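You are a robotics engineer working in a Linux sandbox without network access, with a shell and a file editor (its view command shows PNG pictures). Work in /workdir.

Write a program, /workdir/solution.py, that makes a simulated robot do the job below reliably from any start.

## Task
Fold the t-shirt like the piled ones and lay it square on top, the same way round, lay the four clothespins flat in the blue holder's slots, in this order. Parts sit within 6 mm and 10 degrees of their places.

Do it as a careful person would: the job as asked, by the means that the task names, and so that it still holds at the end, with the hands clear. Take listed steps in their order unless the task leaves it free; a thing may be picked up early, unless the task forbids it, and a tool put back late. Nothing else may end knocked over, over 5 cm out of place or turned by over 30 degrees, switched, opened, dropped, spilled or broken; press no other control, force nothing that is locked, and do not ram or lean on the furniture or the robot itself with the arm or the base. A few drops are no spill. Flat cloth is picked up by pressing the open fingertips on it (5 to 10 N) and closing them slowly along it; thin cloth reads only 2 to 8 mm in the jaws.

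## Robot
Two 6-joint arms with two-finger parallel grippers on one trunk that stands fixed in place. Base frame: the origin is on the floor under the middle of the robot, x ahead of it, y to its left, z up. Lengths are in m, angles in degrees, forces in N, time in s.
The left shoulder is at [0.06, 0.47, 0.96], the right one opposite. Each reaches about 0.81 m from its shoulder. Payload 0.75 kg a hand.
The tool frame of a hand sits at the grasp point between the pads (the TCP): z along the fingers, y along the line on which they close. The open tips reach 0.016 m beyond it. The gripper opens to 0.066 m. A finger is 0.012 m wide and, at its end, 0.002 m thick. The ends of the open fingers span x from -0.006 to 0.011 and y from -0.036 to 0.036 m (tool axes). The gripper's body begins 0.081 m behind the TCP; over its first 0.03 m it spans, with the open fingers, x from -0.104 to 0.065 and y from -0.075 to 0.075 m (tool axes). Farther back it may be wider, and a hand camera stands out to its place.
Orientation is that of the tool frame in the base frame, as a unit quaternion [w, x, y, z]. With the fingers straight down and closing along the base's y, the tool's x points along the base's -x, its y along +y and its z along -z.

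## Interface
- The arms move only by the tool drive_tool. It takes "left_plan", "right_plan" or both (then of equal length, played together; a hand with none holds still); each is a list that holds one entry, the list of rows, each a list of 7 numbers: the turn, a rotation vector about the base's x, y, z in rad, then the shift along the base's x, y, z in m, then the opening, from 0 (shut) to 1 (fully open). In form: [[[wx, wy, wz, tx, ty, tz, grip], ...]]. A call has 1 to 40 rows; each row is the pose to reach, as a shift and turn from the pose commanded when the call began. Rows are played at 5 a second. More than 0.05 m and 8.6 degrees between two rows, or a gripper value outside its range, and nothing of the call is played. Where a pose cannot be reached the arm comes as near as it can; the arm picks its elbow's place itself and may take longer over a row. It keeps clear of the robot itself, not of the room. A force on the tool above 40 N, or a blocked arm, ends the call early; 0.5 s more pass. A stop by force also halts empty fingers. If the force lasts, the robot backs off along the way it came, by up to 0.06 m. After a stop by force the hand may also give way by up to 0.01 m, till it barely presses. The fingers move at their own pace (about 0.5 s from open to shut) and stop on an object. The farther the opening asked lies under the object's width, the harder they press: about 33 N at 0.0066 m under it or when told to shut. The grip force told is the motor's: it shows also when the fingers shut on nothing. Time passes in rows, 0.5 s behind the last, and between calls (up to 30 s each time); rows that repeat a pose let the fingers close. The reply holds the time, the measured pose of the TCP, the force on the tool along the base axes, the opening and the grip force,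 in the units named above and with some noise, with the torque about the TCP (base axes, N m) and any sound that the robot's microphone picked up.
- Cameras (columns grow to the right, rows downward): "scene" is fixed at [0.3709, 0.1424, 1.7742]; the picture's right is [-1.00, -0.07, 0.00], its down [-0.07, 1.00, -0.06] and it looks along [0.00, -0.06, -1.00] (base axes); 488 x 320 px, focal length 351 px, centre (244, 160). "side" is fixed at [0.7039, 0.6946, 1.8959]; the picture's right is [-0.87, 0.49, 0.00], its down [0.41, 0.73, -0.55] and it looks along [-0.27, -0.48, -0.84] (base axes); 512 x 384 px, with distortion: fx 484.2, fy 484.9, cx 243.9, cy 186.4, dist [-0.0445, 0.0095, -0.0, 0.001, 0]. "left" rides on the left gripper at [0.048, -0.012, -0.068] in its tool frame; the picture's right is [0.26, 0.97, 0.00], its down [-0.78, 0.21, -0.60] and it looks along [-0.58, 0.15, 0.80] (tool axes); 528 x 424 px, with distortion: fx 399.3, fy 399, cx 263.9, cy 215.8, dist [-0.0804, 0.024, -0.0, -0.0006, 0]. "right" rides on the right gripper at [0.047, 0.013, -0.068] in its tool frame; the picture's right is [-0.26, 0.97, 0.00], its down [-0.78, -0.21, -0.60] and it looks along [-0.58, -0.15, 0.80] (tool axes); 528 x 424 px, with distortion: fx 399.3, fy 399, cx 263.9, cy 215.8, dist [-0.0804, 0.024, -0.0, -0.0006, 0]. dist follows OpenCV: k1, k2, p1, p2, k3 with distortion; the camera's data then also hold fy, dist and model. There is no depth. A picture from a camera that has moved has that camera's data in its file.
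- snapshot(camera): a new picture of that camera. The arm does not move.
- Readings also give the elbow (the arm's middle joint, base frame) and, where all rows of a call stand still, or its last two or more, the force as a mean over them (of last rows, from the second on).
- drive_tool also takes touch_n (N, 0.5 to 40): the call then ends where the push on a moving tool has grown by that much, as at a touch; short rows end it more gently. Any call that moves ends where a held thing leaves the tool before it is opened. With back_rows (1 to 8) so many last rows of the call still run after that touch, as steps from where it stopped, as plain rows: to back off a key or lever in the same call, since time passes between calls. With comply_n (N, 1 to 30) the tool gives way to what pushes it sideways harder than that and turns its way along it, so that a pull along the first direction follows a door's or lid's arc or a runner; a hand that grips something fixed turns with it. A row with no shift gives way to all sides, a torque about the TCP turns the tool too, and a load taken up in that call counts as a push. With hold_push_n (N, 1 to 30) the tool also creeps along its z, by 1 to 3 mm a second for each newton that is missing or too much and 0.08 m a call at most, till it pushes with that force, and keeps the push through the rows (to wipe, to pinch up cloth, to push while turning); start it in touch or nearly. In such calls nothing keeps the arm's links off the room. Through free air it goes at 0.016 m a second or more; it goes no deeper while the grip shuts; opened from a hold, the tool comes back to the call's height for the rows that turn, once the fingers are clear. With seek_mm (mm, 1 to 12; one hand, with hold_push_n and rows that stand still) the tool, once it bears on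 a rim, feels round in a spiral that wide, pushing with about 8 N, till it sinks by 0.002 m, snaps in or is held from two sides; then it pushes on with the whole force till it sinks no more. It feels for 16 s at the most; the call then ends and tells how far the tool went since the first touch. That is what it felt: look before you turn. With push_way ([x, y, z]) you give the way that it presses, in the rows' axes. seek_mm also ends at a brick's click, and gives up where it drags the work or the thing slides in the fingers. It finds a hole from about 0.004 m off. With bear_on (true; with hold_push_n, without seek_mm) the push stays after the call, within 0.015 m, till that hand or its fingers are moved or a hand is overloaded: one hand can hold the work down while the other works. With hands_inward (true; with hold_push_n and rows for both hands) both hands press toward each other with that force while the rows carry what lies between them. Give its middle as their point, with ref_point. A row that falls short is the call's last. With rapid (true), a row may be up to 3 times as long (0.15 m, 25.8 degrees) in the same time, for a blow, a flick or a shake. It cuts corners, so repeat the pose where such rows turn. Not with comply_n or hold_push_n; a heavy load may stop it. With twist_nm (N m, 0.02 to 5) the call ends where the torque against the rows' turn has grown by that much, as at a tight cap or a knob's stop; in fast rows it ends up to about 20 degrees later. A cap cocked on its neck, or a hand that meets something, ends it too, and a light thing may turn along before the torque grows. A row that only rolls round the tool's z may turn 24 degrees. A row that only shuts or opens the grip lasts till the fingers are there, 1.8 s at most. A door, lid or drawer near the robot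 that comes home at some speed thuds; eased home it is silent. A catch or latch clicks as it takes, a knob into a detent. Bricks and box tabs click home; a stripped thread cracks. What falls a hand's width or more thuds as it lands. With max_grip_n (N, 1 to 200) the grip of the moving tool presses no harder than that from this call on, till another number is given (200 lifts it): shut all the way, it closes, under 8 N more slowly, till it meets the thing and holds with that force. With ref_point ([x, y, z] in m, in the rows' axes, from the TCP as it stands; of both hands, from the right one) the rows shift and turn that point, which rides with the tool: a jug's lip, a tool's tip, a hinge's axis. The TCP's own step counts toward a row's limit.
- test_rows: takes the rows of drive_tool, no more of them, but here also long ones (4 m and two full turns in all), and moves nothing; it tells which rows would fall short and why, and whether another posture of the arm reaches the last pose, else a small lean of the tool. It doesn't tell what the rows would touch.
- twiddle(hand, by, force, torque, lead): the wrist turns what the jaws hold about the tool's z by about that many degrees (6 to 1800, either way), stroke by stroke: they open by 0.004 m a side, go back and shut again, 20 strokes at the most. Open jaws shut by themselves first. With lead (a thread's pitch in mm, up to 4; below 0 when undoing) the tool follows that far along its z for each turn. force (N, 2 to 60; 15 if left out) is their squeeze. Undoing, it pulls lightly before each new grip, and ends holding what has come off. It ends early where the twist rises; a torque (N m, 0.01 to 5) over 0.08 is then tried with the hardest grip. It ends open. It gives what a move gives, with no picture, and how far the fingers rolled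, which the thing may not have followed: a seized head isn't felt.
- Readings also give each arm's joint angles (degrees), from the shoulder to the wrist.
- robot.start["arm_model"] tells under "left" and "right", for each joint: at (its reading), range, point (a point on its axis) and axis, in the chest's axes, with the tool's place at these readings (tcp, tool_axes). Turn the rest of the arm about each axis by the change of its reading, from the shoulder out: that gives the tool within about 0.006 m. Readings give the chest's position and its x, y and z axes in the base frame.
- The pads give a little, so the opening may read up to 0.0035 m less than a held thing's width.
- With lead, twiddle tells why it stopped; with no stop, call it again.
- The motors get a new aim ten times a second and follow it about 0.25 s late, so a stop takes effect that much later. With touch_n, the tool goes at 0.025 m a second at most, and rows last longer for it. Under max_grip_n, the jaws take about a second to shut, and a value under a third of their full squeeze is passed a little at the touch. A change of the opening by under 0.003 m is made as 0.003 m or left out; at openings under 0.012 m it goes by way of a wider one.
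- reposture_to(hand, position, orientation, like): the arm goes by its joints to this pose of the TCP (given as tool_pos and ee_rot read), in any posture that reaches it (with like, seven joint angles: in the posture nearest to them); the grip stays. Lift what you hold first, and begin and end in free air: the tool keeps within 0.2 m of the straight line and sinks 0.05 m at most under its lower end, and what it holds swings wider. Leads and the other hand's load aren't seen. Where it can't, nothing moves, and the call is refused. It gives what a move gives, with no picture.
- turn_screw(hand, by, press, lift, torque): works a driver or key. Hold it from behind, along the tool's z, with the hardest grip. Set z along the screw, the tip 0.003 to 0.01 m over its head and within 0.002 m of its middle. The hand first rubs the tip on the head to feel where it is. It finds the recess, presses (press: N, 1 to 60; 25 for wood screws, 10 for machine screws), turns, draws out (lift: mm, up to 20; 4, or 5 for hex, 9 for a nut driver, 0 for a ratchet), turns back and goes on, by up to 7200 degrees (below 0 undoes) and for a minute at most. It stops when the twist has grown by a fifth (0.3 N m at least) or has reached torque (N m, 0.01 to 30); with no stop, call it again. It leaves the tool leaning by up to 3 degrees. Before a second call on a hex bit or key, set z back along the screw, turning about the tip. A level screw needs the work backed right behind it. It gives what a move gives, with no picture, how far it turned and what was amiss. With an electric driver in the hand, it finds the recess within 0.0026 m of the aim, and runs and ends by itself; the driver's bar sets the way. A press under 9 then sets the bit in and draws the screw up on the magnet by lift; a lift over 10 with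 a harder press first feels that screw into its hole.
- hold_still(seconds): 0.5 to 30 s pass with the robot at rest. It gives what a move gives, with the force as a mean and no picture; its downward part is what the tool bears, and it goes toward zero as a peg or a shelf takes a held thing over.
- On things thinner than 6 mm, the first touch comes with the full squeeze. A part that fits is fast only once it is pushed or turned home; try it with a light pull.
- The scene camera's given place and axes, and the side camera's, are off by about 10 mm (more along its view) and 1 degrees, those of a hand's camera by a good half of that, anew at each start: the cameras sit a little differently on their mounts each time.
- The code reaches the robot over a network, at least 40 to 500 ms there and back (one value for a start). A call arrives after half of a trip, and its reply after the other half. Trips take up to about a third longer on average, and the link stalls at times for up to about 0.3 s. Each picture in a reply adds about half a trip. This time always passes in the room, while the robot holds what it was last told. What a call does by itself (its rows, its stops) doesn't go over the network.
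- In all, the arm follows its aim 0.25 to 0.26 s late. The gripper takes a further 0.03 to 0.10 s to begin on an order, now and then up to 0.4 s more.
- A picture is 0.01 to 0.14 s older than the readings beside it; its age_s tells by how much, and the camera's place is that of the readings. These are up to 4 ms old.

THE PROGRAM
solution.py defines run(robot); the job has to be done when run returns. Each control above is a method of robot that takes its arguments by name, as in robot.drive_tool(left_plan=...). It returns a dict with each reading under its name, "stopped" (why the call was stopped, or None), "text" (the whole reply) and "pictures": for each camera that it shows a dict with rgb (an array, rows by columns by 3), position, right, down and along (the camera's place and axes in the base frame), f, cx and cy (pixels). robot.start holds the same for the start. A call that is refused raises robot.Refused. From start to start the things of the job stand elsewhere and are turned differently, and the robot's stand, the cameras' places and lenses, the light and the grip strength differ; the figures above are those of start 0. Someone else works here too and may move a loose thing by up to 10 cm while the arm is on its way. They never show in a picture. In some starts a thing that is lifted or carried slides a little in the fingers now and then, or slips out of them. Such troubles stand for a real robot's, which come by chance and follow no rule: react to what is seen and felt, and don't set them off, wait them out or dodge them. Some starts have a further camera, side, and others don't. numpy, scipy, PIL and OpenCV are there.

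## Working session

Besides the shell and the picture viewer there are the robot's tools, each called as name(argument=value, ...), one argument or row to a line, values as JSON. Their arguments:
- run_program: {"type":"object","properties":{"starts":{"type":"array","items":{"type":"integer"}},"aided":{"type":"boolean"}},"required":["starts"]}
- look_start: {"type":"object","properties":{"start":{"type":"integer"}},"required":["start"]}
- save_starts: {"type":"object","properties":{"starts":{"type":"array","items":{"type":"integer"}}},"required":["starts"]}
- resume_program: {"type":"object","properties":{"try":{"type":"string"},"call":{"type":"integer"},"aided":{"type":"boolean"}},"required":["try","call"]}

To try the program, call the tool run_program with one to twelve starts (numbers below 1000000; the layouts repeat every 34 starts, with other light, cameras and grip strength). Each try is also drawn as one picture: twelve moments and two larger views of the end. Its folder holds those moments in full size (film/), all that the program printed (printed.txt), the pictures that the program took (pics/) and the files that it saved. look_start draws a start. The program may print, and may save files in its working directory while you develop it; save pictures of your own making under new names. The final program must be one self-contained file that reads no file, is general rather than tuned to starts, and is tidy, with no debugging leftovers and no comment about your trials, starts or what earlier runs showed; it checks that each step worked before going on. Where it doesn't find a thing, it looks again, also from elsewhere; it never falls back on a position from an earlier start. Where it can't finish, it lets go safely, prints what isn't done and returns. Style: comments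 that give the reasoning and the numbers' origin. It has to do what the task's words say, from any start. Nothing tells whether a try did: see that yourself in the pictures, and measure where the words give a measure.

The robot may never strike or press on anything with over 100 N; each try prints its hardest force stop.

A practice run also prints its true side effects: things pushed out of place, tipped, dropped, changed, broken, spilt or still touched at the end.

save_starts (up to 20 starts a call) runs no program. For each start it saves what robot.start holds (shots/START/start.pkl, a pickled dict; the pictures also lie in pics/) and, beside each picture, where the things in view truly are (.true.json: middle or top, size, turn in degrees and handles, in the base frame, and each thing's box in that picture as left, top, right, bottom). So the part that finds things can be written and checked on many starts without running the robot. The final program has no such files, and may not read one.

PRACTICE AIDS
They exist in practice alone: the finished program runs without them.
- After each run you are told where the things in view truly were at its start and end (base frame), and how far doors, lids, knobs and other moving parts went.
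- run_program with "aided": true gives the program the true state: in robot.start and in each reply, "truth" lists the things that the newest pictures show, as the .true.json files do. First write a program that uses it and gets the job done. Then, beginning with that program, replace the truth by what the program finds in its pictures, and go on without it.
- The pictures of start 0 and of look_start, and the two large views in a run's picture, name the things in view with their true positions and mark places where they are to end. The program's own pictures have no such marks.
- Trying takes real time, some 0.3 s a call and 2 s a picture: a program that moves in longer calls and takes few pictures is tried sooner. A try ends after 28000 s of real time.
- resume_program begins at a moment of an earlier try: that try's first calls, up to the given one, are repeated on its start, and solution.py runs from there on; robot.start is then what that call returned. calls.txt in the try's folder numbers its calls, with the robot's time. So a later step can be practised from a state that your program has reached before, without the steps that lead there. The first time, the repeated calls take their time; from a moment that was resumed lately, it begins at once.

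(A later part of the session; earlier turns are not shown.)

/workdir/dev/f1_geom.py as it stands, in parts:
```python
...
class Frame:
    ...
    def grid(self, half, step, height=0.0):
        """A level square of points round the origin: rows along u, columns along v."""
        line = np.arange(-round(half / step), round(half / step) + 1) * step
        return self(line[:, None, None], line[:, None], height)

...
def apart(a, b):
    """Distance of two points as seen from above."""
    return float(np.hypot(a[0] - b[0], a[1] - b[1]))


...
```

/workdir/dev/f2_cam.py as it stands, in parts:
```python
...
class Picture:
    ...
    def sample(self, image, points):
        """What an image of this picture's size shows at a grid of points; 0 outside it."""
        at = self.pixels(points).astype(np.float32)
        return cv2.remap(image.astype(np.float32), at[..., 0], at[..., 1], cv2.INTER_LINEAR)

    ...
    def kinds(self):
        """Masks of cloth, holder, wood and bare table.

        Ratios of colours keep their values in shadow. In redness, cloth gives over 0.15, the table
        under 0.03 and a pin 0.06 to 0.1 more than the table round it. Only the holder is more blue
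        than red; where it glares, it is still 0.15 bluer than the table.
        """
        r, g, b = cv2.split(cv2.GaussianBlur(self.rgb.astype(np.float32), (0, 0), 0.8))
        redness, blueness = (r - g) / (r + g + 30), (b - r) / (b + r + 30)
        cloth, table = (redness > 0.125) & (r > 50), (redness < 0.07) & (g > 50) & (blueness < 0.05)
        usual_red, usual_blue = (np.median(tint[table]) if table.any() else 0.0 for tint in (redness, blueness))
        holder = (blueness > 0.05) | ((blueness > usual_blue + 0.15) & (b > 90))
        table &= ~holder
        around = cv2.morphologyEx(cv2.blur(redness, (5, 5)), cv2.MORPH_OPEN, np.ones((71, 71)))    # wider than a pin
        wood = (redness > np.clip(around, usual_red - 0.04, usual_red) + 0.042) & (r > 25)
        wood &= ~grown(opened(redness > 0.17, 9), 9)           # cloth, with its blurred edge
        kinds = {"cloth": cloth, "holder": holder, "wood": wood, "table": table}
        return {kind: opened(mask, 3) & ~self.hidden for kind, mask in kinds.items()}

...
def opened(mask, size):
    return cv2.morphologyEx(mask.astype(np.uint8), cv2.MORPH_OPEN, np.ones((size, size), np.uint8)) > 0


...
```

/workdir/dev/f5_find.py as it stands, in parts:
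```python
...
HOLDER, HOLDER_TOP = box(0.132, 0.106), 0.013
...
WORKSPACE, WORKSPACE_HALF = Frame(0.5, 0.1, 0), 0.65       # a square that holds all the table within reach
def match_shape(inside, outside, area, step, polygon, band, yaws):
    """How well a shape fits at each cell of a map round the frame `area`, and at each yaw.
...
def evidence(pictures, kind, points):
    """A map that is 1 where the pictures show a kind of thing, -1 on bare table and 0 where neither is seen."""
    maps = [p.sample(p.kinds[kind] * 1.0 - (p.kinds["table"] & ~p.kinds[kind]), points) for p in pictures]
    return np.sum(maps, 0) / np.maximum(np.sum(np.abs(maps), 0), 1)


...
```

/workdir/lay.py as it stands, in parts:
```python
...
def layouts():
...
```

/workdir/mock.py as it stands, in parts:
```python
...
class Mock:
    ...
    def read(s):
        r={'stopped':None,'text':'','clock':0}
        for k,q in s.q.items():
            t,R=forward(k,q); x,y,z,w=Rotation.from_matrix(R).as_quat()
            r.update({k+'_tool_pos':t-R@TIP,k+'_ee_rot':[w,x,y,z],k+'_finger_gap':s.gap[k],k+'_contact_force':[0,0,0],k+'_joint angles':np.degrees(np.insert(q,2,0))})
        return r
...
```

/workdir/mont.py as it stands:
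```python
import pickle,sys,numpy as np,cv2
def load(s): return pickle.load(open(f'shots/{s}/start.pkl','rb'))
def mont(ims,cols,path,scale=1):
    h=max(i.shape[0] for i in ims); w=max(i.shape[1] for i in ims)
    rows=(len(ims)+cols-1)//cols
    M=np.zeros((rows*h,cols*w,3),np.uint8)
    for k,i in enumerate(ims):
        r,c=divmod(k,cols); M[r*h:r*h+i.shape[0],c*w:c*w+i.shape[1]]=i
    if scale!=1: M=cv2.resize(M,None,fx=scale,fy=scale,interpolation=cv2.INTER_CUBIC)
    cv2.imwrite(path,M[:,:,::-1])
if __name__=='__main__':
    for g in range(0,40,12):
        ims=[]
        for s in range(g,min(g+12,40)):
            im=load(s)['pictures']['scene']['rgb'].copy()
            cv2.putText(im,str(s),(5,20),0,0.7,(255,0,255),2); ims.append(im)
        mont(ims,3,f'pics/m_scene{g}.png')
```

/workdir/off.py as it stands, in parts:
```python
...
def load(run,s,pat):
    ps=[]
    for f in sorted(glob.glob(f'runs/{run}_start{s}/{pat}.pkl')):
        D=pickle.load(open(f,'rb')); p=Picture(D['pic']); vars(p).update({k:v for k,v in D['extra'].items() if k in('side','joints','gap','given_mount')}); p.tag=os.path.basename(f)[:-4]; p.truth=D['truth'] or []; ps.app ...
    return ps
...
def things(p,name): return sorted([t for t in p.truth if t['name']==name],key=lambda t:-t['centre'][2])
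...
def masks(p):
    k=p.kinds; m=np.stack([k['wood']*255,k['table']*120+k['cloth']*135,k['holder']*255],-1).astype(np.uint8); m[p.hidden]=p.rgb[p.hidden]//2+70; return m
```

```bash
cd /workdir; cat mock.py; cat mockall.sh; cat build.py; cat pinstat.py; cat show.py crop.py
```

```text
"""mock.py layouts.. : runs the final parts on an ideal robot with flat drawn things; reports joint limits and clearances"""
import sys,glob,pickle,traceback,os
for f in sorted(glob.glob('dev/f[1-8]*.py')): exec(open(f).read())
import lay
np.set_printoptions(suppress=True,linewidth=170,precision=3,legacy='1.25')
exec(open('dev/vars.py').read())
def mark(job,tag,F):
    pass
ST=pickle.load(open('shots/0/start.pkl','rb'))
BODY=np.array([[x,y,z] for x in np.linspace(-.104,.065,9) for y in np.linspace(-.075,.075,7) for z in(-.081,-.111) if abs(x)<.035 or abs(y)<.035])-TIP
class Mock:
    def __init__(s,l):
        s.start=ST; s.q={k:np.radians(ST[k+'_joint angles'])[[0,1,3,4,5,6]] for k in SHOULDER}; s.cmd={k:forward(k,s.q[k]) for k in SHOULDER}
        s.gap={k:.066 for k in SHOULDER}; s.cloth=(l['S'],SHIRT); s.pile=l['P']; s.holder=frame_at(l['holder'][0]['centre'],l['holder'][0]['yaw'])
        s.pins=[frame_at(t['centre'],t['yaw']) for t in l['pins']]; s.held=None; s.stage='C'; s.worst={}; s.calls=s.pics=s.rows=0
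        s.mount={}
        for k in SHOULDER:
            p=Picture(ST['pictures'][k]); w,x,y,z=ST[k+'_ee_rot']; R=Rotation.from_quat([x,y,z,w]).as_matrix(); s.mount[k]=R.T@(p.place-ST[k+'_tool_pos']),R.T@p.axes
    def note(s,key,v):
        k=(s.stage,key); s.worst[k]=max(s.worst.get(k,-9e9),v)
    def read(s):
        r={'stopped':None,'text':'','clock':0}
        for k,q in s.q.items():
            t,R=forward(k,q); x,y,z,w=Rotation.from_matrix(R).as_quat()
            r.update({k+'_tool_pos':t-R@TIP,k+'_ee_rot':[w,x,y,z],k+'_finger_gap':s.gap[k],k+'_contact_force':[0,0,0],k+'_joint angles':np.degrees(np.insert(q,2,0))})
        return r
    def drive_tool(s,left_plan=None,right_plan=None,**o):
        s.calls+=1; plans={k:np.array(p[0]) for k,p in(('left',left_plan),('right',right_plan)) if p}; n=len(next(iter(plans.values()))); assert n<=40; s.rows+=n; c0=dict(s.cmd)
        for i in range(n):
            for k,rows in plans.items():
                row=rows[i]; prev=rows[i-1] if i else np.zeros(7); assert 0<=row[6]<=1,row
                assert np.linalg.norm(row[3:6]-prev[3:6])<=.05 and np.degrees(np.linalg.norm(rotvec(turn(row[:3])@turn(prev[:3]).T)))<=8.6
                t0,R0=c0[k]; R=turn(row[:3])@R0; t=t0-R0@TIP+row[3:6]+R@TIP; s.cmd[k]=t,R
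                g=inverse(k,t,R,s.q[k]); q=np.clip(s.q[k],g-DEAD_BAND,g+DEAD_BAND); step=np.degrees(abs(q-s.q[k]).max()); s.q[k]=q; d=np.degrees(q); t,R=forward(k,q); K=k[0]
                if abs(d[5])>170: s.note(K+'J7',abs(d[5]))
                if d[1]>70: s.note(K+'J2',d[1])
                if abs(d[3])>150: s.note(K+'J5',abs(d[3]))
                if abs(d[4])>110: s.note(K+'J6',abs(d[4]))
                if step>22: s.note(K+'step',step)
                if np.linalg.norm(t-s.cmd[k][0])>.02: s.note(K+'short',np.linalg.norm(t-s.cmd[k][0])*1000)
                B=t+BODY@R.T; low=B[:,2].min()-TABLE
                if low<.015: s.note(K+'low',-low*1000)
                if t[0]<.255 and t[2]<.9: s.note(K+'near',-t[0]*1000)
                if row[6]<.02 and s.gap[k]>.02 or (row[6]<.02 and s.gap[k]>0.0136):
                    p=nearest(s.pins,t,.012) if k=='right' and t[2]<.76 else None
                    if p: s.held=p; s.pins.remove(p); s.rel=(R.T@(p.origin-t),R.T@p.u); s.gap[k]=.0135
                    else: s.gap[k]=.004
                elif row[6]>=.02:
                    s.gap[k]=row[6]*.066
                    if k=='right' and s.held: s.pins.append(frame_at(t+R@s.rel[0],heading_of(R@s.rel[1]))); s.held=None
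            (tl,Rl),(tr,Rr)=(forward(k,s.q[k]) for k in('left','right'))
            if np.linalg.norm(tl-tr)<.35:
                G=BODY
                dd=np.linalg.norm((tl+G@Rl.T)[:,None]-(tr+G@Rr.T),axis=-1).min()
                if dd<.03: s.note('hands',-dd*1000)
        if os.environ.get('Q')==s.stage: print(n,*[np.degrees(s.q[k]).round().astype(int) for k in plans],*[forward(k,s.q[k])[0].round(2) for k in plans])
        return s.read()
    def snapshot(s,camera):
        s.pics+=1; d=dict(ST['pictures'][camera])
        if camera!='scene':
            t,R=forward(camera,s.q[camera]); A=R@s.mount[camera][1]; d.update(position=t+R@(s.mount[camera][0]-TIP),right=A[:,0],down=A[:,1],along=A[:,2])
        p=Picture(d); im=np.zeros_like(p.rgb)+np.uint8([190,190,140])
        def draw(F,P,h,c):
            pts=np.concatenate([np.linspace(a,b,12) for a,b in zip(P,np.roll(P,-1,0))]); W=F(pts[:,:1],pts[:,1:],h)
            if ((W-p.place)@p.axes[:,2]).min()>.02: cv2.fillPoly(im,[(p.pixels(W)*16).astype(np.int32)],c,cv2.LINE_AA,4)
        draw(*s.cloth,.003,(200,110,40)); draw(s.pile,PILE,.03,(200,110,40))
        for h in(.001,.013): draw(s.holder,HOLDER,h,(40,70,140))
        for q in s.pins: draw(q,PIN,.008 if apart(q.origin,s.holder.origin)>.07 else .014,(190,155,90))
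        if camera!='scene':
            m=cv2.erode(finger_mask(p,s.mount[camera],s.gap[camera]).astype(np.uint8),np.ones((9,9),np.uint8)); im[m>0]=20
        d['rgb']=im; s.last=im; return {**s.read(),'pictures':{camera:d}}
def after(cls,name,fn):
    f=getattr(cls,name)
    def g(self,*a):
        r=f(self,*a); fn(self,*a); return r
    setattr(cls,name,g)
after(Folding,'lay_over',lambda self,e,p,side: setattr(M,'cloth',(M.cloth[0],HALF_FOLDED if side>0 else STRIP)))
_slide=slide
def slide(arm,st,*a):
    _slide(arm,st,*a)
    if arm.side=='right': M.pile=frame_at(M.pile.origin+st[-1].origin-st[0].origin,M.pile.yaw); return
    F,P=M.cloth; M.cloth=st[-1].shifted(*st[0].local(F.origin),F.yaw-st[0].yaw),P
after(Folding,'carry_hem',lambda self,h,top,half: setattr(M,'cloth',(top.shifted(HEM_ADVANCE-.055,0),PILE)))
after(Folding,'carry_bundle',lambda self,*a: setattr(M,'cloth',(Frame(2,2,0),PILE)))
if os.environ.get('DBG'):
    _ch=Pins.check_holder
    def ch(self):
        f,a=_ch(self); print(len(f),[(self.holder.local(p.origin).round(3),round(p.yaw-self.holder.yaw)) for p in a],self.holder.origin-M.holder.origin); return f,a
    Pins.check_holder=ch
LL=lay.layouts()
for k in map(int,sys.argv[1:]) if sys.argv[1:] else range(34):
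    l=LL[k]
    if l['P'] is None or len(l['pins'])<4 or not l['holder']: print(k,'incomplete'); continue
    M=Mock(l); rd=M.read(); L,R=Arm(M,'left',rd),Arm(M,'right',rd); info=[]
    try:
        if os.environ.get('FULL'):
            S=survey_shirt(M,L,R); M.stage='S'; P,H,pins=survey_table(R,S)
        else:
            L.mount,R.mount=M.mount['left'],M.mount['right']; S,P,H,pins=l['S'],l['P'],M.holder,list(M.pins); R.park(); L.park()
        F,K=Folding(L,R,S,P,H),Pins(R,S,P,H,pins); before=list(M.pins)
        M.stage='K'; K.clear_away(F.work_areas()); R.park(); info+=['parked',sum(p not in before for p in M.pins),'left in',[round(c*1000) for p in M.pins if (c:=min(signed_distance(np.array([p(u,0)[:2] for u in(-.045,0,.045)]),a).min() for a in F.work_areas()))<0],'y',round(F.strip_place.origin[1],2),'lay',F.laying_place().origin[:2].round(2),round(apart(F.laying_place().origin,P.origin),2)]
        if os.environ.get('KONLY'): raise Unfinished
        M.stage='L'; F.fold_side(S,1); M.stage='D'; S1=F.bring_in_right_cuff(S); M.stage='R'; F.fold_side(S1,-1)
        M.stage='H'; B=F.fold_hem(*F.bring_in_strip(S1)); M.stage='T'; B=F.turn_round(B); M.stage='M'; F.move_pile(F.laying_place(),PILE_TOP); M.stage='Y'; F.lay_on_pile(B); M.stage='B'; F.move_pile(P,.062)
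        if os.environ.get('FULL'): M.stage='P'; K.fill_holder(); R.park()
    except Unfinished as e: info.append(str(e))
    except Exception as e: info.append(traceback.format_exc()[-500:]); cv2.imwrite('pics/a.png',M.last[...,::-1])
    print(k,*info,M.calls,M.pics,M.rows,{a+':'+b:round(v) for (a,b),v in M.worst.items()},flush=True)
(python3 mock.py $(seq 0 16) & python3 mock.py $(seq 17 33); wait) | sort -n | cut -c1-200
"""build.py part... : joins dev parts into solution.py ('f' = all final parts); start_id maps saved starts"""
import sys,glob,pickle,os,json
ids=json.load(open('ids.json'))
for f in glob.glob('shots/*/start.pkl'):
    s=int(f.split('/')[1])
    if s not in ids.values():
        ids['%.4f_%.4f_%.4f'%tuple(pickle.load(open(f,'rb'))['pictures']['scene']['position'])]=s
json.dump(ids,open('ids.json','w'))
files=[]
for p in sys.argv[1:]: files+=sorted(glob.glob('dev/f[0-9]*.py')) if p=='f' else sorted(glob.glob(f'dev/f[{p[1:]}]_*.py')) if p[0]=='f' else [f'dev/{p}.py']
src=''.join(open(f).read().rstrip('\n')+'\n\n\n' for f in files).rstrip('\n')+'\n'
if 'start_id(' in src:
    src+=f"\nIDS={ids}\ndef start_id(robot):\n    return IDS.get('%.4f_%.4f_%.4f'%tuple(robot.start['pictures']['scene']['position']),-1)\n"
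compile(src,'solution.py','exec')
open('solution.py','w').write(src)
exec(open('off.py').read())
from multiprocessing import Pool
def one(f):
    cv2.setNumThreads(1)
    D=pickle.load(open(f,'rb')); p=Picture(D['pic']); p.hidden=D['extra']['hidden']
    T=[t for t in D['truth'] or [] if t['name']=='clothespin']; H=[t for t in D['truth'] or [] if t['name']=='blue holder']
    if H and H[0]['centre'][2]>.75: return None
    found=find_pins(p,p.on_plane([[264,170]],TABLE)[0],0.3,0.002); hit=miss=0; errs=[]; bad=[]
    for t in T:
        F=tf(t); P=F(PIN[:,:1]*1.1,PIN[:,1:]*1.6,.008); P=np.r_[P,(P+np.roll(P,1,0))/2]; px=p.pixels(P).astype(int)
        if (px<3).any() or (px>[524,420]).any() or p.hidden[px[:,1],px[:,0]].any() or t['tilt']>5: continue
        g=nearest(found,F.origin,.015)
        if g: hit+=1; errs.append((*err(g,F,180),np.linalg.norm(p.place-F.origin)))
        else: miss+=1; bad.append(('miss',f,F.origin[:2].round(3).tolist()))
    for g in found:
        if not nearest([tf(t) for t in T],g.origin,.015): bad.append(('false',f,g.origin[:2].round(3).tolist()))
    return hit,miss,errs,bad
if __name__=='__main__':
    fs=[f for pat in sys.argv[1:] for f in sorted(glob.glob(pat))]
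    R=[r for r in Pool(2).map(one,fs) if r]; E=np.array([e for r in R for e in r[2]]); bad=[b for r in R for b in r[3]]
    print(len(fs),'hit',sum(r[0] for r in R),'miss',sum(r[1] for r in R),'false',sum(b[0]=='false' for b in bad))
    for m in (E[:,3]<.25,E[:,3]>=.25): print(m.sum(),'rms',np.sqrt((E[m,:3]**2).mean(0)),'max',abs(E[m,:3]).max(0))
    pickle.dump(bad,open('pics/bad.pkl','wb'))
    ims=[]
    for k,f,xy in bad[::max(1,len(bad)//12)][:12]:
        D=pickle.load(open(f,'rb')); p=Picture(D['pic']); p.hidden=D['extra']['hidden']; im=p.rgb.copy(); cv2.circle(im,tuple(p.pixels(np.r_[xy,TABLE+.008]).astype(int).tolist()),8,(255,0,255),2)
        cv2.putText(im,k+f[5:-4],(3,24),0,0.8,(255,0,255),2); ims+=[cv2.resize(x,None,fx=.5,fy=.5,interpolation=cv2.INTER_AREA) for x in (im,masks(p))]
    if ims: mont(ims,6,'pics/a.png')
"""show.py run tag[,tag..] [starts..]: rectified views around the shirt"""
from scipy.spatial.transform import Rotation as Rot
import sys,glob,pickle,os,numpy as np,cv2
exec(open('dev/cam.py').read())
from mont import mont
run,tags=sys.argv[1],sys.argv[2].split(',')
dirs=[f'runs/{run}_start{s}' for s in sys.argv[3:]] or sorted(glob.glob(f'runs/{run}_*'))
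res=float(os.environ.get('RES',0.0015)); W=float(os.environ.get('W',0.29)); L=float(os.environ.get('L',0.27)); Z=float(os.environ.get('Z',0.745))
ims=[]
for d in dirs:
  for tag in tags:
    f=f'{d}/{tag}.pkl'
    if not os.path.exists(f): ims.append(np.zeros((10,10,3),np.uint8)); continue
    D=pickle.load(open(f,'rb'))
    if os.environ.get('RAW'):
        im=cv2.resize(D['pic']['rgb'],None,fx=float(os.environ['RAW']),fy=float(os.environ['RAW']),interpolation=cv2.INTER_AREA)
    else:
        sh=[t for t in D['truth'] or [] if t['name']=='orange t-shirt']
        c=sh[0]['centre'] if sh else D.get('at',[0.53,0.28])
        im=ortho(D['pic'],Z,(c[0]-L,c[0]+L),(c[1]-W,c[1]+W),res)
    cv2.putText(im,d.split('start')[1]+' '+tag,(3,14),0,0.5,(255,0,255),1); ims.append(im)
mont(ims,int(os.environ.get('C',4)),'pics/a.png')
"""crop.py run tags starts.. : crops of fixed-camera pictures around the shirt (env H half size px, K zoom, C cols)"""
import pickle,cv2,numpy as np,sys,os,glob
from mont import mont
run,tags=sys.argv[1],sys.argv[2].split(','); H=int(os.environ.get('H',80)); K=float(os.environ.get('K',1.5)); ims=[]
for d in [f'runs/{run}_start{s}' for s in sys.argv[3:]] or sorted(glob.glob(f'runs/{run}_*')):
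  for tag in tags:
    if not os.path.exists(f'{d}/{tag}.pkl'): ims.append(np.zeros((10,10,3),np.uint8)); continue
    D=pickle.load(open(f'{d}/{tag}.pkl','rb')); p=D['pic']; sh=[t for t in D['truth'] or [] if t['name']=='orange t-shirt']
    c=np.array(sh[0]['centre'] if sh else [0.62,-0.12,0.85])-p['position']; z=c@p['along']
    x,y=int(p['cx']+p['f']*(c@p['right'])/z),int(p['cy']+p['f']*(c@p['down'])/z); x=min(max(x,0),500)+300; y=min(max(y,0),400)+300
    im=cv2.resize(cv2.copyMakeBorder(p['rgb'],300,400,300,400,0)[y-H:y+H,x-H:x+H],None,fx=K,fy=K,interpolation=cv2.INTER_CUBIC)
    cv2.putText(im,d.split('start')[1]+' '+tag,(3,14),0,0.5,(255,0,255),1); ims.append(im)
mont(ims,int(os.environ.get('C',5)),'pics/a.png')
```

```bash
cd /workdir; python3 - <<'E'
import lay, numpy as np
Ls=lay.layouts()
for k,l in sorted(Ls.items()):
    ps=sorted(l['pins'],key=lambda t:t['centre'][0]); h=l['holder'][0] if l['holder'] else None
    print(k,[(round(t['centre'][0],2),round(t['centre'][1],2)) for t in ps], h and (h['centre'][:2],h['yaw']), 'hem',l['S'].origin[:2].round(2))
E
python3 - <<'E'
exec(open('/workdir/off.py').read())
for p in load('025',9,'[KP]*')[:14]:
    print(p.tag,[(round(t['centre'][0],3),round(t['centre'][1],3)) for t in things(p,'clothespin')])
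E
```

```text
0 [(0.31, -0.09), (0.36, -0.02), (0.47, 0.11), (0.47, -0.04)] ([0.405, -0.156], -85.0) hem [0.35 0.39]
1 [(0.3, -0.14), (0.34, -0.03), (0.37, -0.15), (0.42, -0.01)] ([0.384, -0.305], -81.0) hem [0.33 0.24]
2 [(0.35, -0.1), (0.42, -0.07), (0.43, 0.0), (0.49, -0.1)] ([0.438, -0.229], 90.0) hem [0.34 0.25]
3 [(0.26, -0.21), (0.3, -0.15), (0.33, -0.05), (0.42, -0.13)] ([0.382, -0.278], -179.0) hem [0.3  0.22]
4 [(0.34, -0.1), (0.4, -0.04), (0.42, -0.16), (0.47, -0.21)] ([0.375, -0.303], -95.0) hem [0.35 0.24]
5 [(0.25, -0.08), (0.29, -0.08), (0.37, 0.0), (0.46, -0.01)] ([0.29, -0.233], -84.0) hem [0.3  0.21]
6 [(0.27, -0.18), (0.3, -0.04), (0.34, -0.16), (0.41, -0.05)] ([0.322, -0.287], 168.0) hem [0.26 0.25]
7 [(0.34, -0.14), (0.41, -0.03), (0.49, -0.13), (0.5, -0.28)] ([0.397, -0.291], -90.0) hem [0.36 0.25]
8 [(0.28, -0.1), (0.35, -0.08), (0.37, -0.19), (0.43, -0.15)] ([0.374, -0.328], 3.0) hem [0.3  0.24]
9 [(0.25, -0.11), (0.27, 0.03), (0.33, -0.11), (0.44, 0.0)] ([0.286, -0.257], -179.0) hem [0.22 0.29]
10 [(0.24, -0.09), (0.29, -0.17), (0.37, -0.22), (0.39, -0.09)] ([0.278, -0.307], -85.0) hem [0.28 0.24]
11 [(0.35, -0.06), (0.37, -0.16), (0.45, -0.1), (0.5, -0.02)] ([0.427, -0.281], -177.0) hem [0.35 0.31]
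12 [(0.28, -0.07), (0.33, -0.05), (0.36, -0.17), (0.41, -0.04)] ([0.361, -0.315], -164.0) hem [0.3  0.21]
13 [(0.31, -0.1), (0.34, -0.0), (0.39, -0.03), (0.41, 0.08)] ([0.387, -0.207], -80.0) hem [0.29 0.32]
14 [(0.35, -0.08), (0.4, -0.09), (0.45, -0.08), (0.54, 0.02)] ([0.413, -0.245], -123.0) hem [0.33 0.28]
15 [(0.34, 0.06), (0.39, -0.04), (0.44, -0.05), (0.53, 0.02)] ([0.437, -0.204], -100.0) hem [0.32 0.3 ]
16 [(0.28, 0.01), (0.34, -0.06), (0.41, -0.02), (0.42, 0.08)] ([0.349, -0.207], 76.0) hem [0.3  0.34]
17 [(0.25, -0.03), (0.26, -0.15), (0.32, -0.05), (0.39, -0.2)] ([0.289, -0.309], -82.0) hem [0.26 0.19]
18 [(0.28, 0.02), (0.35, -0.02), (0.4, 0.02), (0.4, -0.2)] ([0.283, -0.195], -92.0) hem [0.24 0.34]
19 [(0.35, -0.04), (0.39, -0.12), (0.45, -0.06), (0.52, 0.02)] ([0.422, -0.239], 174.0) hem [0.37 0.26]
20 [(0.29, -0.13), (0.35, -0.05), (0.44, -0.04), (0.53, -0.09)] ([0.377, -0.292], 170.0) hem [0.27 0.26]
21 [(0.31, -0.05), (0.38, 0.07), (0.47, -0.09), (0.53, 0.0)] ([0.367, -0.195], 74.0) hem [0.29 0.3 ]
22 [(0.34, -0.02), (0.43, -0.12), (0.44, -0.01), (0.49, -0.11)] ([0.412, -0.26], -82.0) hem [0.4  0.28]
23 [(0.33, -0.07), (0.38, -0.07), (0.44, -0.0), (0.53, 0.02)] ([0.399, -0.245], 22.0) hem [0.34 0.25]
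24 [(0.23, -0.03), (0.29, -0.07), (0.37, -0.01), (0.5, -0.04)] ([0.308, -0.233], 22.0) hem [0.27 0.26]
25 [(0.31, -0.12), (0.36, -0.11), (0.4, -0.02), (0.47, -0.18)] ([0.36, -0.295], -93.0) hem [0.29 0.2 ]
26 [(0.28, 0.01), (0.33, 0.06), (0.4, 0.04), (0.45, -0.03)] ([0.332, -0.146], -61.0) hem [0.29 0.37]
27 [(0.29, 0.01), (0.35, -0.0), (0.39, -0.05), (0.43, 0.06)] ([0.346, -0.193], -86.0) hem [0.29 0.3 ]
28 [(0.35, -0.02), (0.4, -0.08), (0.45, 0.04), (0.46, -0.03)] ([0.427, -0.259], 85.0) hem [0.33 0.28]
29 [(0.32, -0.06), (0.36, 0.01), (0.45, 0.04), (0.49, -0.05)] ([0.415, -0.193], -22.0) hem [0.34 0.32]
30 [(0.27, -0.03), (0.28, -0.11), (0.37, -0.02), (0.38, -0.1)] ([0.283, -0.248], 13.0) hem [0.27 0.29]
31 [(0.38, 0.06), (0.44, 0.01), (0.5, -0.04), (0.57, 0.03)] ([0.41, -0.192], 145.0) hem [0.33 0.33]
32 [(0.32, -0.1), (0.4, -0.04), (0.48, 0.05), (0.57, -0.03)] ([0.425, -0.233], 179.0) hem [0.35 0.28]
33 [(0.25, -0.06), (0.3, -0.11), (0.35, -0.12), (0.41, -0.1)] ([0.286, -0.255], -79.0) hem [0.21 0.22]
K0 [(0.271, 0.03), (0.253, -0.106), (0.33, -0.106), (0.439, 0.002)]
K1 [(0.277, 0.028), (0.253, -0.106), (0.33, -0.106), (0.439, 0.002)]
K2 [(0.268, -0.03), (0.253, -0.106), (0.33, -0.106), (0.439, 0.002)]
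K3 [(0.27, -0.031), (0.253, -0.106), (0.33, -0.106), (0.439, 0.002)]
K4 [(0.27, -0.031), (0.253, -0.106), (0.33, -0.106), (0.439, 0.002)]
K5 [(0.33, -0.105), (0.27, -0.031), (0.253, -0.106), (0.439, 0.002)]
K6 [(0.295, -0.103), (0.27, -0.031), (0.253, -0.106), (0.439, 0.002)]
K7 [(0.27, -0.031), (0.253, -0.106), (0.296, -0.102), (0.439, 0.002)]
P0 [(0.27, -0.031), (0.253, -0.106), (0.296, -0.102), (0.439, 0.002)]
P1 [(0.27, -0.031), (0.253, -0.106), (0.296, -0.102), (0.439, 0.002)]
P10 [(0.27, -0.031), (0.221, -0.164), (0.296, -0.102), (0.439, 0.002)]
P11 [(0.27, -0.031), (0.221, -0.164), (0.296, -0.102), (0.439, 0.002)]
P12 [(0.27, -0.031), (0.221, -0.164), (0.296, -0.102), (0.439, 0.002)]
P13 [(0.27, -0.031), (0.221, -0.164), (0.296, -0.102), (0.439, 0.002)]
```

```bash
cd /workdir; cat > t.py <<'E'
exec(open('off.py').read())
import re
ims=[]
for s in [4,8,18,24,25,41,47,49,55,56,57,9]:
    ps=sorted(load('025',s,'P*'),key=lambda p:int(p.tag[1:]))
    out=[]
    for p in ps:
        D=pickle.load(open(f'runs/025_start{s}/{p.tag}.pkl','rb')); p.hidden=D['extra']['hidden']
        H=things(p,'blue holder')
        if not H or apart(D['at'],H[0]['centre'])>0.06 or np.linalg.norm(p.place-H[0]['centre'])>0.27 or p.gap<0.06: continue
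        pts=WORKSPACE.grid(WORKSPACE_HALF,0.004,0.008); seen=evidence([p],'holder',pts)
        f,sc=match_shape(seen,-seen,WORKSPACE,0.004,HOLDER,0.02,range(-90,90,6))()
        out.append(round(sc,2)); last=p
    print(s,out)
    ims+=[cv2.resize(x,None,fx=.5,fy=.5,interpolation=cv2.INTER_AREA) for x in (last.rgb,masks(last))]
mont(ims,6,'pics/a.png')
E
python3 t.py
```

```text
4 [1.67, 1.44, 1.31, 1.09, 1.08, 1.06, 1.08]
8 [1.81, 1.61, 1.36, 1.17, 0.95, 0.97, 0.95, 0.95]
18 [1.67, 1.57, 1.3, 1.16, 0.96, 0.97, 0.96, 0.95]
24 [1.81, 1.52, 1.26, 1.06, 1.16, 0.85, 0.9, 0.91, 0.93]
25 [1.81, 1.58, 1.43, 1.22, 0.99, 0.98, 0.99, 0.99]
41 [1.86, 1.63, 1.48, 1.33, 1.09, 1.08, 1.07, 1.1]
47 [1.72, 1.51, 1.58, 1.58, 1.3, 1.11, 0.92, 0.91, 0.91, 0.94]
49 [1.67, 1.45, 1.25, 0.8, 1.24, 0.99, 1.01, 1.0, 1.0]
55 [1.79, 1.61, 1.41, 1.21, 1.01, 0.95, 1.0, 0.96]
56 [1.71, 1.47, 1.23, 1.07, 1.12, 0.83, 0.86, 0.85, 0.86]
57 [1.75, 1.49, 1.25, 1.04, 1.04, 1.02, 1.06]
9 [1.62, 1.57, 1.65, 1.64, 1.61, 1.63, 1.61, 1.6, 1.62, 1.6, 1.6, 1.61, 1.63, 1.63, 1.57, 1.61]
```

View /workdir/pics/a.png

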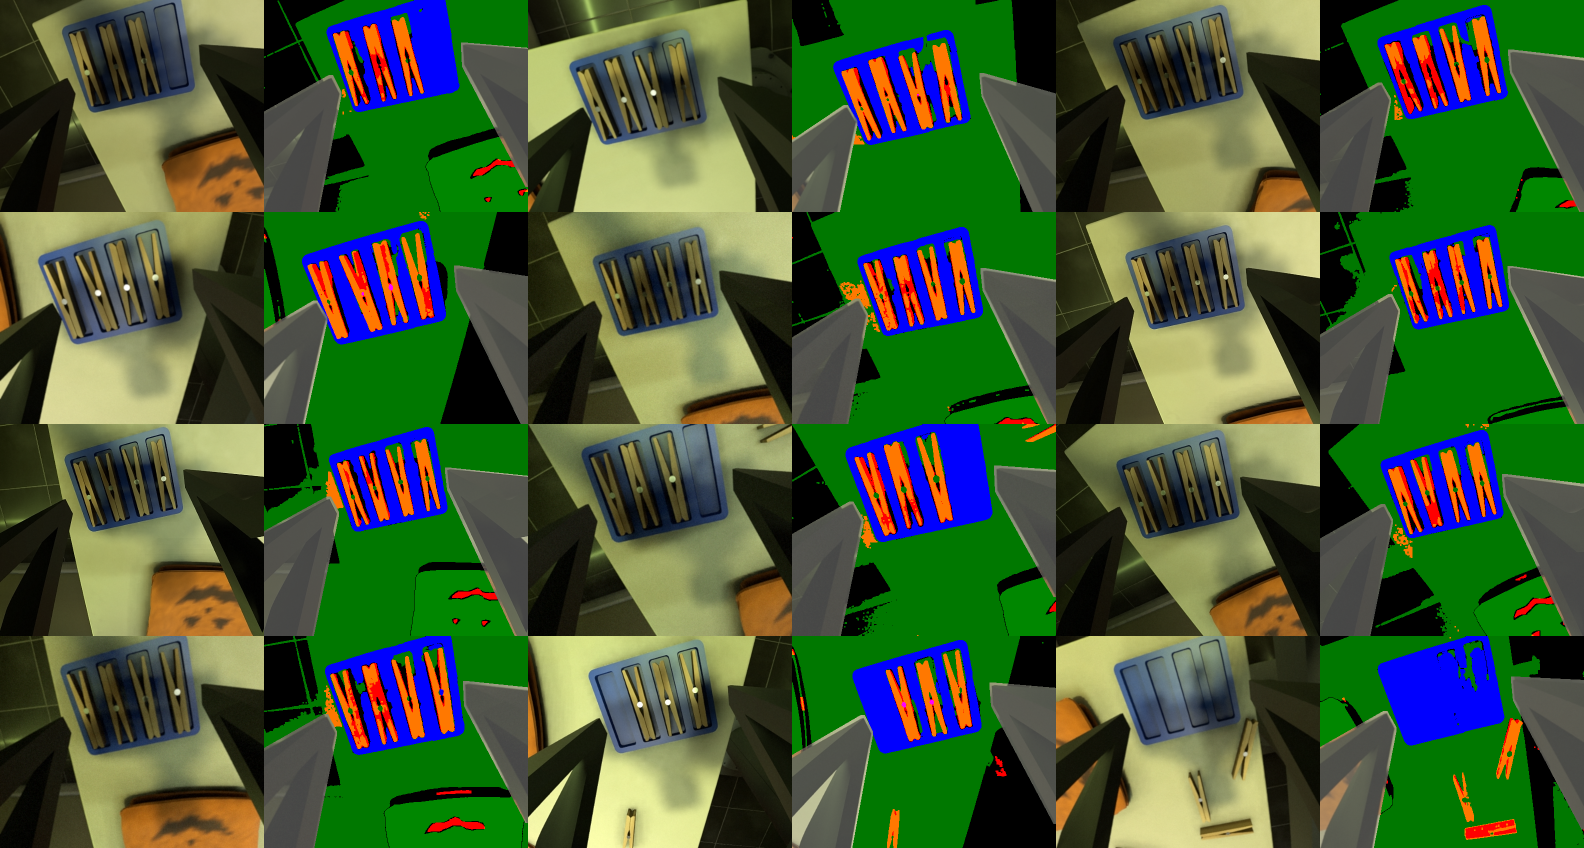

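```bash
cd /workdir; python3 - <<'E'
s=open('dev/f5_find.py').read()
s=s.replace('''    """A map that is 1 where the pictures show a kind of thing, -1 on bare table and 0 where neither is seen."""
    maps = [p.sample(p.kinds[kind] * 1.0 - (p.kinds["table"] & ~p.kinds[kind]), points) for p in pictures]''','''    """A map that is 1 where the pictures show a kind of thing, -1 on bare table and 0 where neither is seen."""
    maps = [p.sample(p.kinds[kind] * 1.0 - (p.kinds["table"] & ~p.kinds["wood"]), points) for p in pictures]''')
open('dev/f5_find.py','w').write(s)
E
python3 t.py; ls runs/024_start8 | tr '\n' ' '; ls runs | grep 024 | tr '\n' ' '; cat mont.py
```

```text
4 [1.66, 1.51, 1.44, 1.3, 1.28, 1.26, 1.28]
8 [1.81, 1.68, 1.51, 1.4, 1.26, 1.26, 1.26, 1.26]
18 [1.67, 1.66, 1.42, 1.32, 1.19, 1.2, 1.2, 1.18]
24 [1.81, 1.6, 1.43, 1.31, 1.39, 1.18, 1.22, 1.23, 1.25]
25 [1.74, 1.62, 1.52, 1.39, 1.24, 1.22, 1.19, 1.24]
41 [1.85, 1.71, 1.61, 1.51, 1.34, 1.31, 1.3, 1.34]
47 [1.68, 1.55, 1.61, 1.62, 1.4, 1.28, 1.17, 1.14, 1.12, 1.16]
49 [1.65, 1.52, 1.37, 0.93, 1.36, 1.2, 1.21, 1.17, 1.2]
55 [1.76, 1.62, 1.46, 1.34, 1.23, 1.17, 1.21, 1.2]
56 [1.67, 1.54, 1.36, 1.26, 1.29, 1.08, 1.11, 1.08, 1.09]
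57 [1.75, 1.57, 1.42, 1.3, 1.28, 1.26, 1.32]
9 [1.62, 1.54, 1.62, 1.61, 1.57, 1.6, 1.57, 1.57, 1.59, 1.57, 1.56, 1.57, 1.6, 1.59, 1.54, 1.58]
C0.pkl C1.pkl C10.pkl C2.pkl C3.pkl C4.pkl C5.pkl C6.pkl C7.pkl C8.pkl C9.pkl D0.pkl D1.pkl E0.pkl E1.pkl E2.pkl E3.pkl E4.pkl E5.pkl E6.pkl E7.pkl H0.pkl H1.pkl H2.pkl H3.pkl K0.pkl K1.pkl L0.pkl L1.pkl L2.pkl M0.pkl M1.pkl M2.pkl M3.pkl R0.pkl R1.pkl R2.pkl S0.pkl S1.pkl S2.pkl S3.pkl S4.pkl T0.pkl T1.pkl Y0.pkl Y1.pkl Y2.pkl calls.txt down.pkl film film.png hung.pkl joints.pkl laid.pkl log.txt pics printed.txt solution.py top.pkl 024_start14 024_start18 024_start19 024_start2 024_start24 024_start25 024_start3 024_start30 024_start4 024_start7 024_start8 024_start9 import pickle,sys,numpy as np,cv2
def load(s): return pickle.load(open(f'shots/{s}/start.pkl','rb'))
def mont(ims,cols,path,scale=1):
    h=max(i.shape[0] for i in ims); w=max(i.shape[1] for i in ims)
    rows=(len(ims)+cols-1)//cols
    M=np.zeros((rows*h,cols*w,3),np.uint8)
    for k,i in enumerate(ims):
        r,c=divmod(k,cols); M[r*h:r*h+i.shape[0],c*w:c*w+i.shape[1]]=i
    if scale!=1: M=cv2.resize(M,None,fx=scale,fy=scale,interpolation=cv2.INTER_CUBIC)
    cv2.imwrite(path,M[:,:,::-1])
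if __name__=='__main__':
    for g in range(0,40,12):
        ims=[]
        for s in range(g,min(g+12,40)):
            im=load(s)['pictures']['scene']['rgb'].copy()
            cv2.putText(im,str(s),(5,20),0,0.7,(255,0,255),2); ims.append(im)
        mont(ims,3,f'pics/m_scene{g}.png')
```

```bash
cd /workdir; python3 - <<'E'
s=open('dev/f5_find.py').read()
s=s.replace('''(p.kinds["table"] & ~p.kinds["wood"]), points)''','''(p.kinds["table"] & ~p.kinds[kind]), points)''')
open('dev/f5_find.py','w').write(s)
s=open('dev/f2_cam.py').read()
s=s.replace('''        holder = (blueness > 0.05) | ((blueness > usual_blue + 0.15) & (b > 90))
        table &= ~holder
''','''        holder = opened((blueness > 0.05) | ((blueness > usual_blue + 0.15) & (b > 90)), 3)
        holder = ~opened(~holder, 51)                          # with the pins that lie in it
        table &= ~holder
''')
open('dev/f2_cam.py','w').write(s)
E
python3 t.py; python3 pinstat.py 'runs/025_*/P*.pkl'
```

```text
4 [1.62, 1.65, 1.71, 1.69, 1.66, 1.63, 1.65]
8 [1.84, 1.84, 1.85, 1.85, 1.87, 1.86, 1.88, 1.88]
18 [1.69, 1.77, 1.7, 1.74, 1.74, 1.76, 1.76, 1.75]
24 [1.82, 1.75, 1.73, 1.74, 1.82, 1.74, 1.78, 1.8, 1.81]
25 [1.82, 1.8, 1.82, 1.83, 1.79, 1.82, 1.78, 1.82]
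41 [1.85, 1.83, 1.87, 1.86, 1.87, 1.85, 1.85, 1.86]
47 [1.69, 1.7, 1.74, 1.76, 1.7, 1.69, 1.69, 1.7, 1.69, 1.7]
49 [1.65, 1.65, 1.64, 1.25, 1.63, 1.62, 1.62, 1.6, 1.61]
55 [1.74, 1.79, 1.76, 1.78, 1.78, 1.72, 1.76, 1.75]
56 [1.69, 1.68, 1.66, 1.67, 1.72, 1.65, 1.71, 1.68, 1.67]
57 [1.74, 1.72, 1.73, 1.74, 1.76, 1.74, 1.76]
9 [1.65, 1.63, 1.67, 1.67, 1.62, 1.68, 1.64, 1.63, 1.66, 1.64, 1.65, 1.63, 1.67, 1.64, 1.62, 1.65]
727 hit 907 miss 0 false 49
182 rms [1.8 2.  0.8] max [5.  6.  3.4]
725 rms [3.  2.5 0.6] max [11.   8.   2.5]
```

```bash
cd /workdir; C=6 RES=0.0013 W=0.16 L=0.17 Z=0.79 python3 show.py 024 E0
```

```text
(no output)
```

View /workdir/pics/a.png

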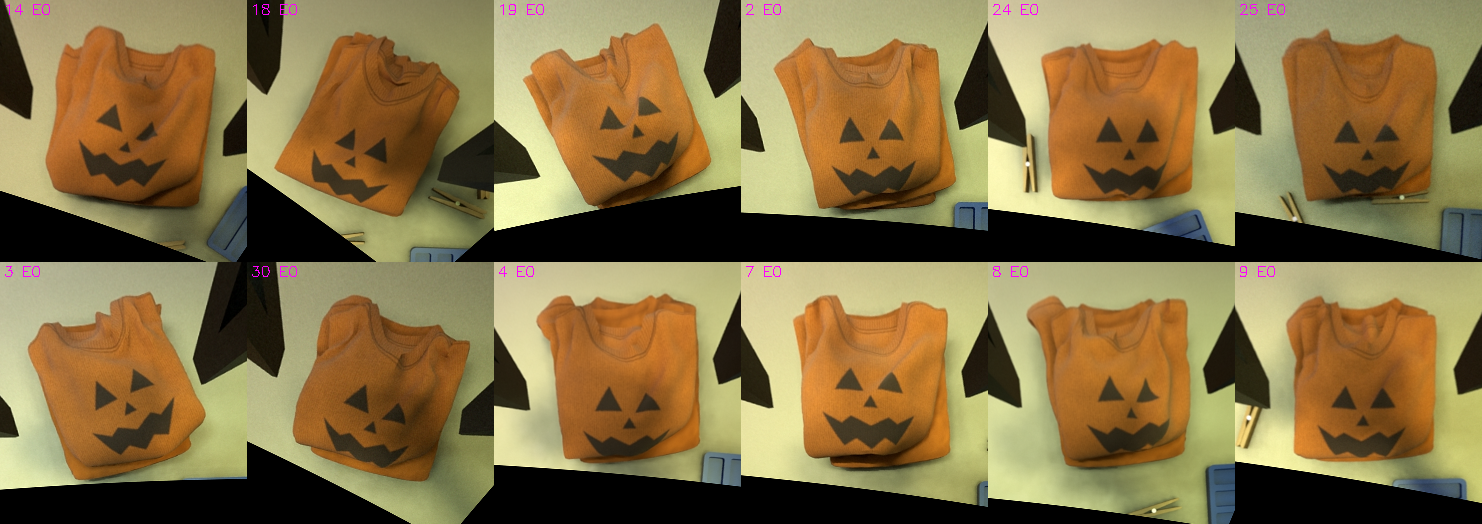

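```bash
cd /workdir; C=6 RAW=0.5 python3 show.py 024 L2,R2,H0,H1,T0,Y0 8 24 25 7; grep -h ">>" runs/024_start{8,24,25,7}/log.txt | cut -c1-140
```

```text
>> left [(4, -161, 2), (19, 61, 16), (369, -49, 11), (350, -243, 2), (428, 6, 2)] 0.75 33
>> drag [(15, -169, 2), (27, 57, 13), (374, -55, 12), (345, -252, 2), (436, -2, 2)] 0.76 31
>> right [(15, -59, 6), (28, 58, 13), (370, -65, 12), (366, 40, 19), (436, -17, 2)] 0.49 31
>> top [(8, -52, 250), (2, 69, 248), (183, -34, 12), (167, 69, 18), (245, 19, 2)] 0.31 269
>> down [(201, -51, 36), (205, 67, 22), (183, -33, 6), (168, 69, 14), (244, 20, 2)] 0.25 51
>> hung [(-136, 22, 274), (-90, -41, 177), (-119, 32, 187), (-92, -22, 154), (-177, -3, 251)] 0.12 294
>> laid [(94, 87, 51), (-11, -21, 47), (3, 28, 75), (-31, -22, 59), (74, -5, 48)] 0.22 102
>> end [(53, 114, 43), (-36, -2, 47), (-4, 18, 58), (-57, -8, 56), (56, 22, 43)] 0.25 97
>> left [(4, -164, 2), (19, 62, 14), (366, -46, 15), (350, -243, 2), (426, 3, 2)] 0.76 28
>> drag [(5, -166, 2), (20, 59, 14), (367, -51, 15), (350, -247, 2), (428, -2, 2)] 0.76 28
>> right [(15, -40, 6), (21, 58, 14), (373, -50, 9), (356, 12, 9), (431, -3, 2)] 0.5 34
>> top [(-7, -39, 248), (-7, 68, 242), (200, -24, 9), (181, 39, 9), (257, 24, 2)] 0.34 261
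>> down [(202, -36, 42), (207, 63, 22), (201, -21, 4), (180, 37, 7), (257, 23, 2)] 0.27 55
>> hung [(-146, 3, 234), (-75, -40, 150), (-117, 20, 180), (-109, 3, 150), (-186, 1, 227)] 0.14 291
>> laid [(76, 66, 43), (-13, -12, 46), (-1, 11, 75), (-18, 5, 80), (81, 3, 48)] 0.23 100
>> end [(49, 123, 43), (-31, 33, 46), (-16, 24, 44), (-41, 38, 64), (71, 15, 43)] 0.26 110
>> left [(4, -162, 2), (21, 57, 22), (366, -48, 11), (349, -244, 1), (431, 5, 2)] 0.76 30
>> drag [(17, -169, 2), (29, 58, 19), (371, -53, 13), (347, -252, 2), (439, -2, 2)] 0.76 28
>> right [(16, -22, 7), (30, 59, 19), (371, -63, 8), (372, 45, 17), (438, -17, 2)] 0.5 29
>> top [(-3, -24, 259), (6, 66, 245), (194, -38, 6), (186, 69, 18), (260, 9, 2)] 0.32 267
>> down [(192, -22, 51), (209, 66, 18), (195, -39, 4), (185, 68, 8), (259, 11, 2)] 0.25 58
>> hung [(-147, -3, 263), (-79, -41, 178), (-112, 25, 184), (-108, -39, 152), (-179, -5, 224)] 0.12 295
>> laid [(101, 54, 51), (-12, -32, 46), (-5, 25, 70), (-40, -33, 66), (60, -5, 43)] 0.21 98
>> end [(70, 80, 43), (-27, -11, 53), (0, 16, 64), (-55, -22, 58), (67, 13, 43)] 0.25 100
>> left [(7, -163, 2), (22, 53, 19), (371, -50, 14), (351, -241, 2), (426, 3, 2)] 0.75 30
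>> drag [(17, -167, 2), (33, 53, 17), (380, -54, 14), (350, -251, 2), (437, 0, 2)] 0.75 29
>> right [(16, -59, 7), (35, 53, 18), (378, -56, 16), (367, 53, 15), (437, -10, 2)] 0.48 29
>> top [(-1, -42, 253), (3, 65, 240), (197, -46, 14), (186, 64, 15), (258, -1, 2)] 0.32 263
>> down [(203, -47, 46), (208, 58, 16), (198, -47, 8), (185, 64, 10), (257, 0, 2)] 0.25 57
>> hung [(-120, -2, 242), (-88, -31, 161), (-116, 51, 208), (-110, -3, 132), (-179, 0, 228)] 0.12 284
>> laid [(68, 56, 43), (-22, -9, 46), (32, 33, 63), (-32, -11, 71), (87, 3, 45)] 0.21 107
>> end [(-190, 86, 43), (-203, -21, 47), (-49, 23, 9), (-81, -26, 39), (-30, 13, 14)] 0.27 114
```

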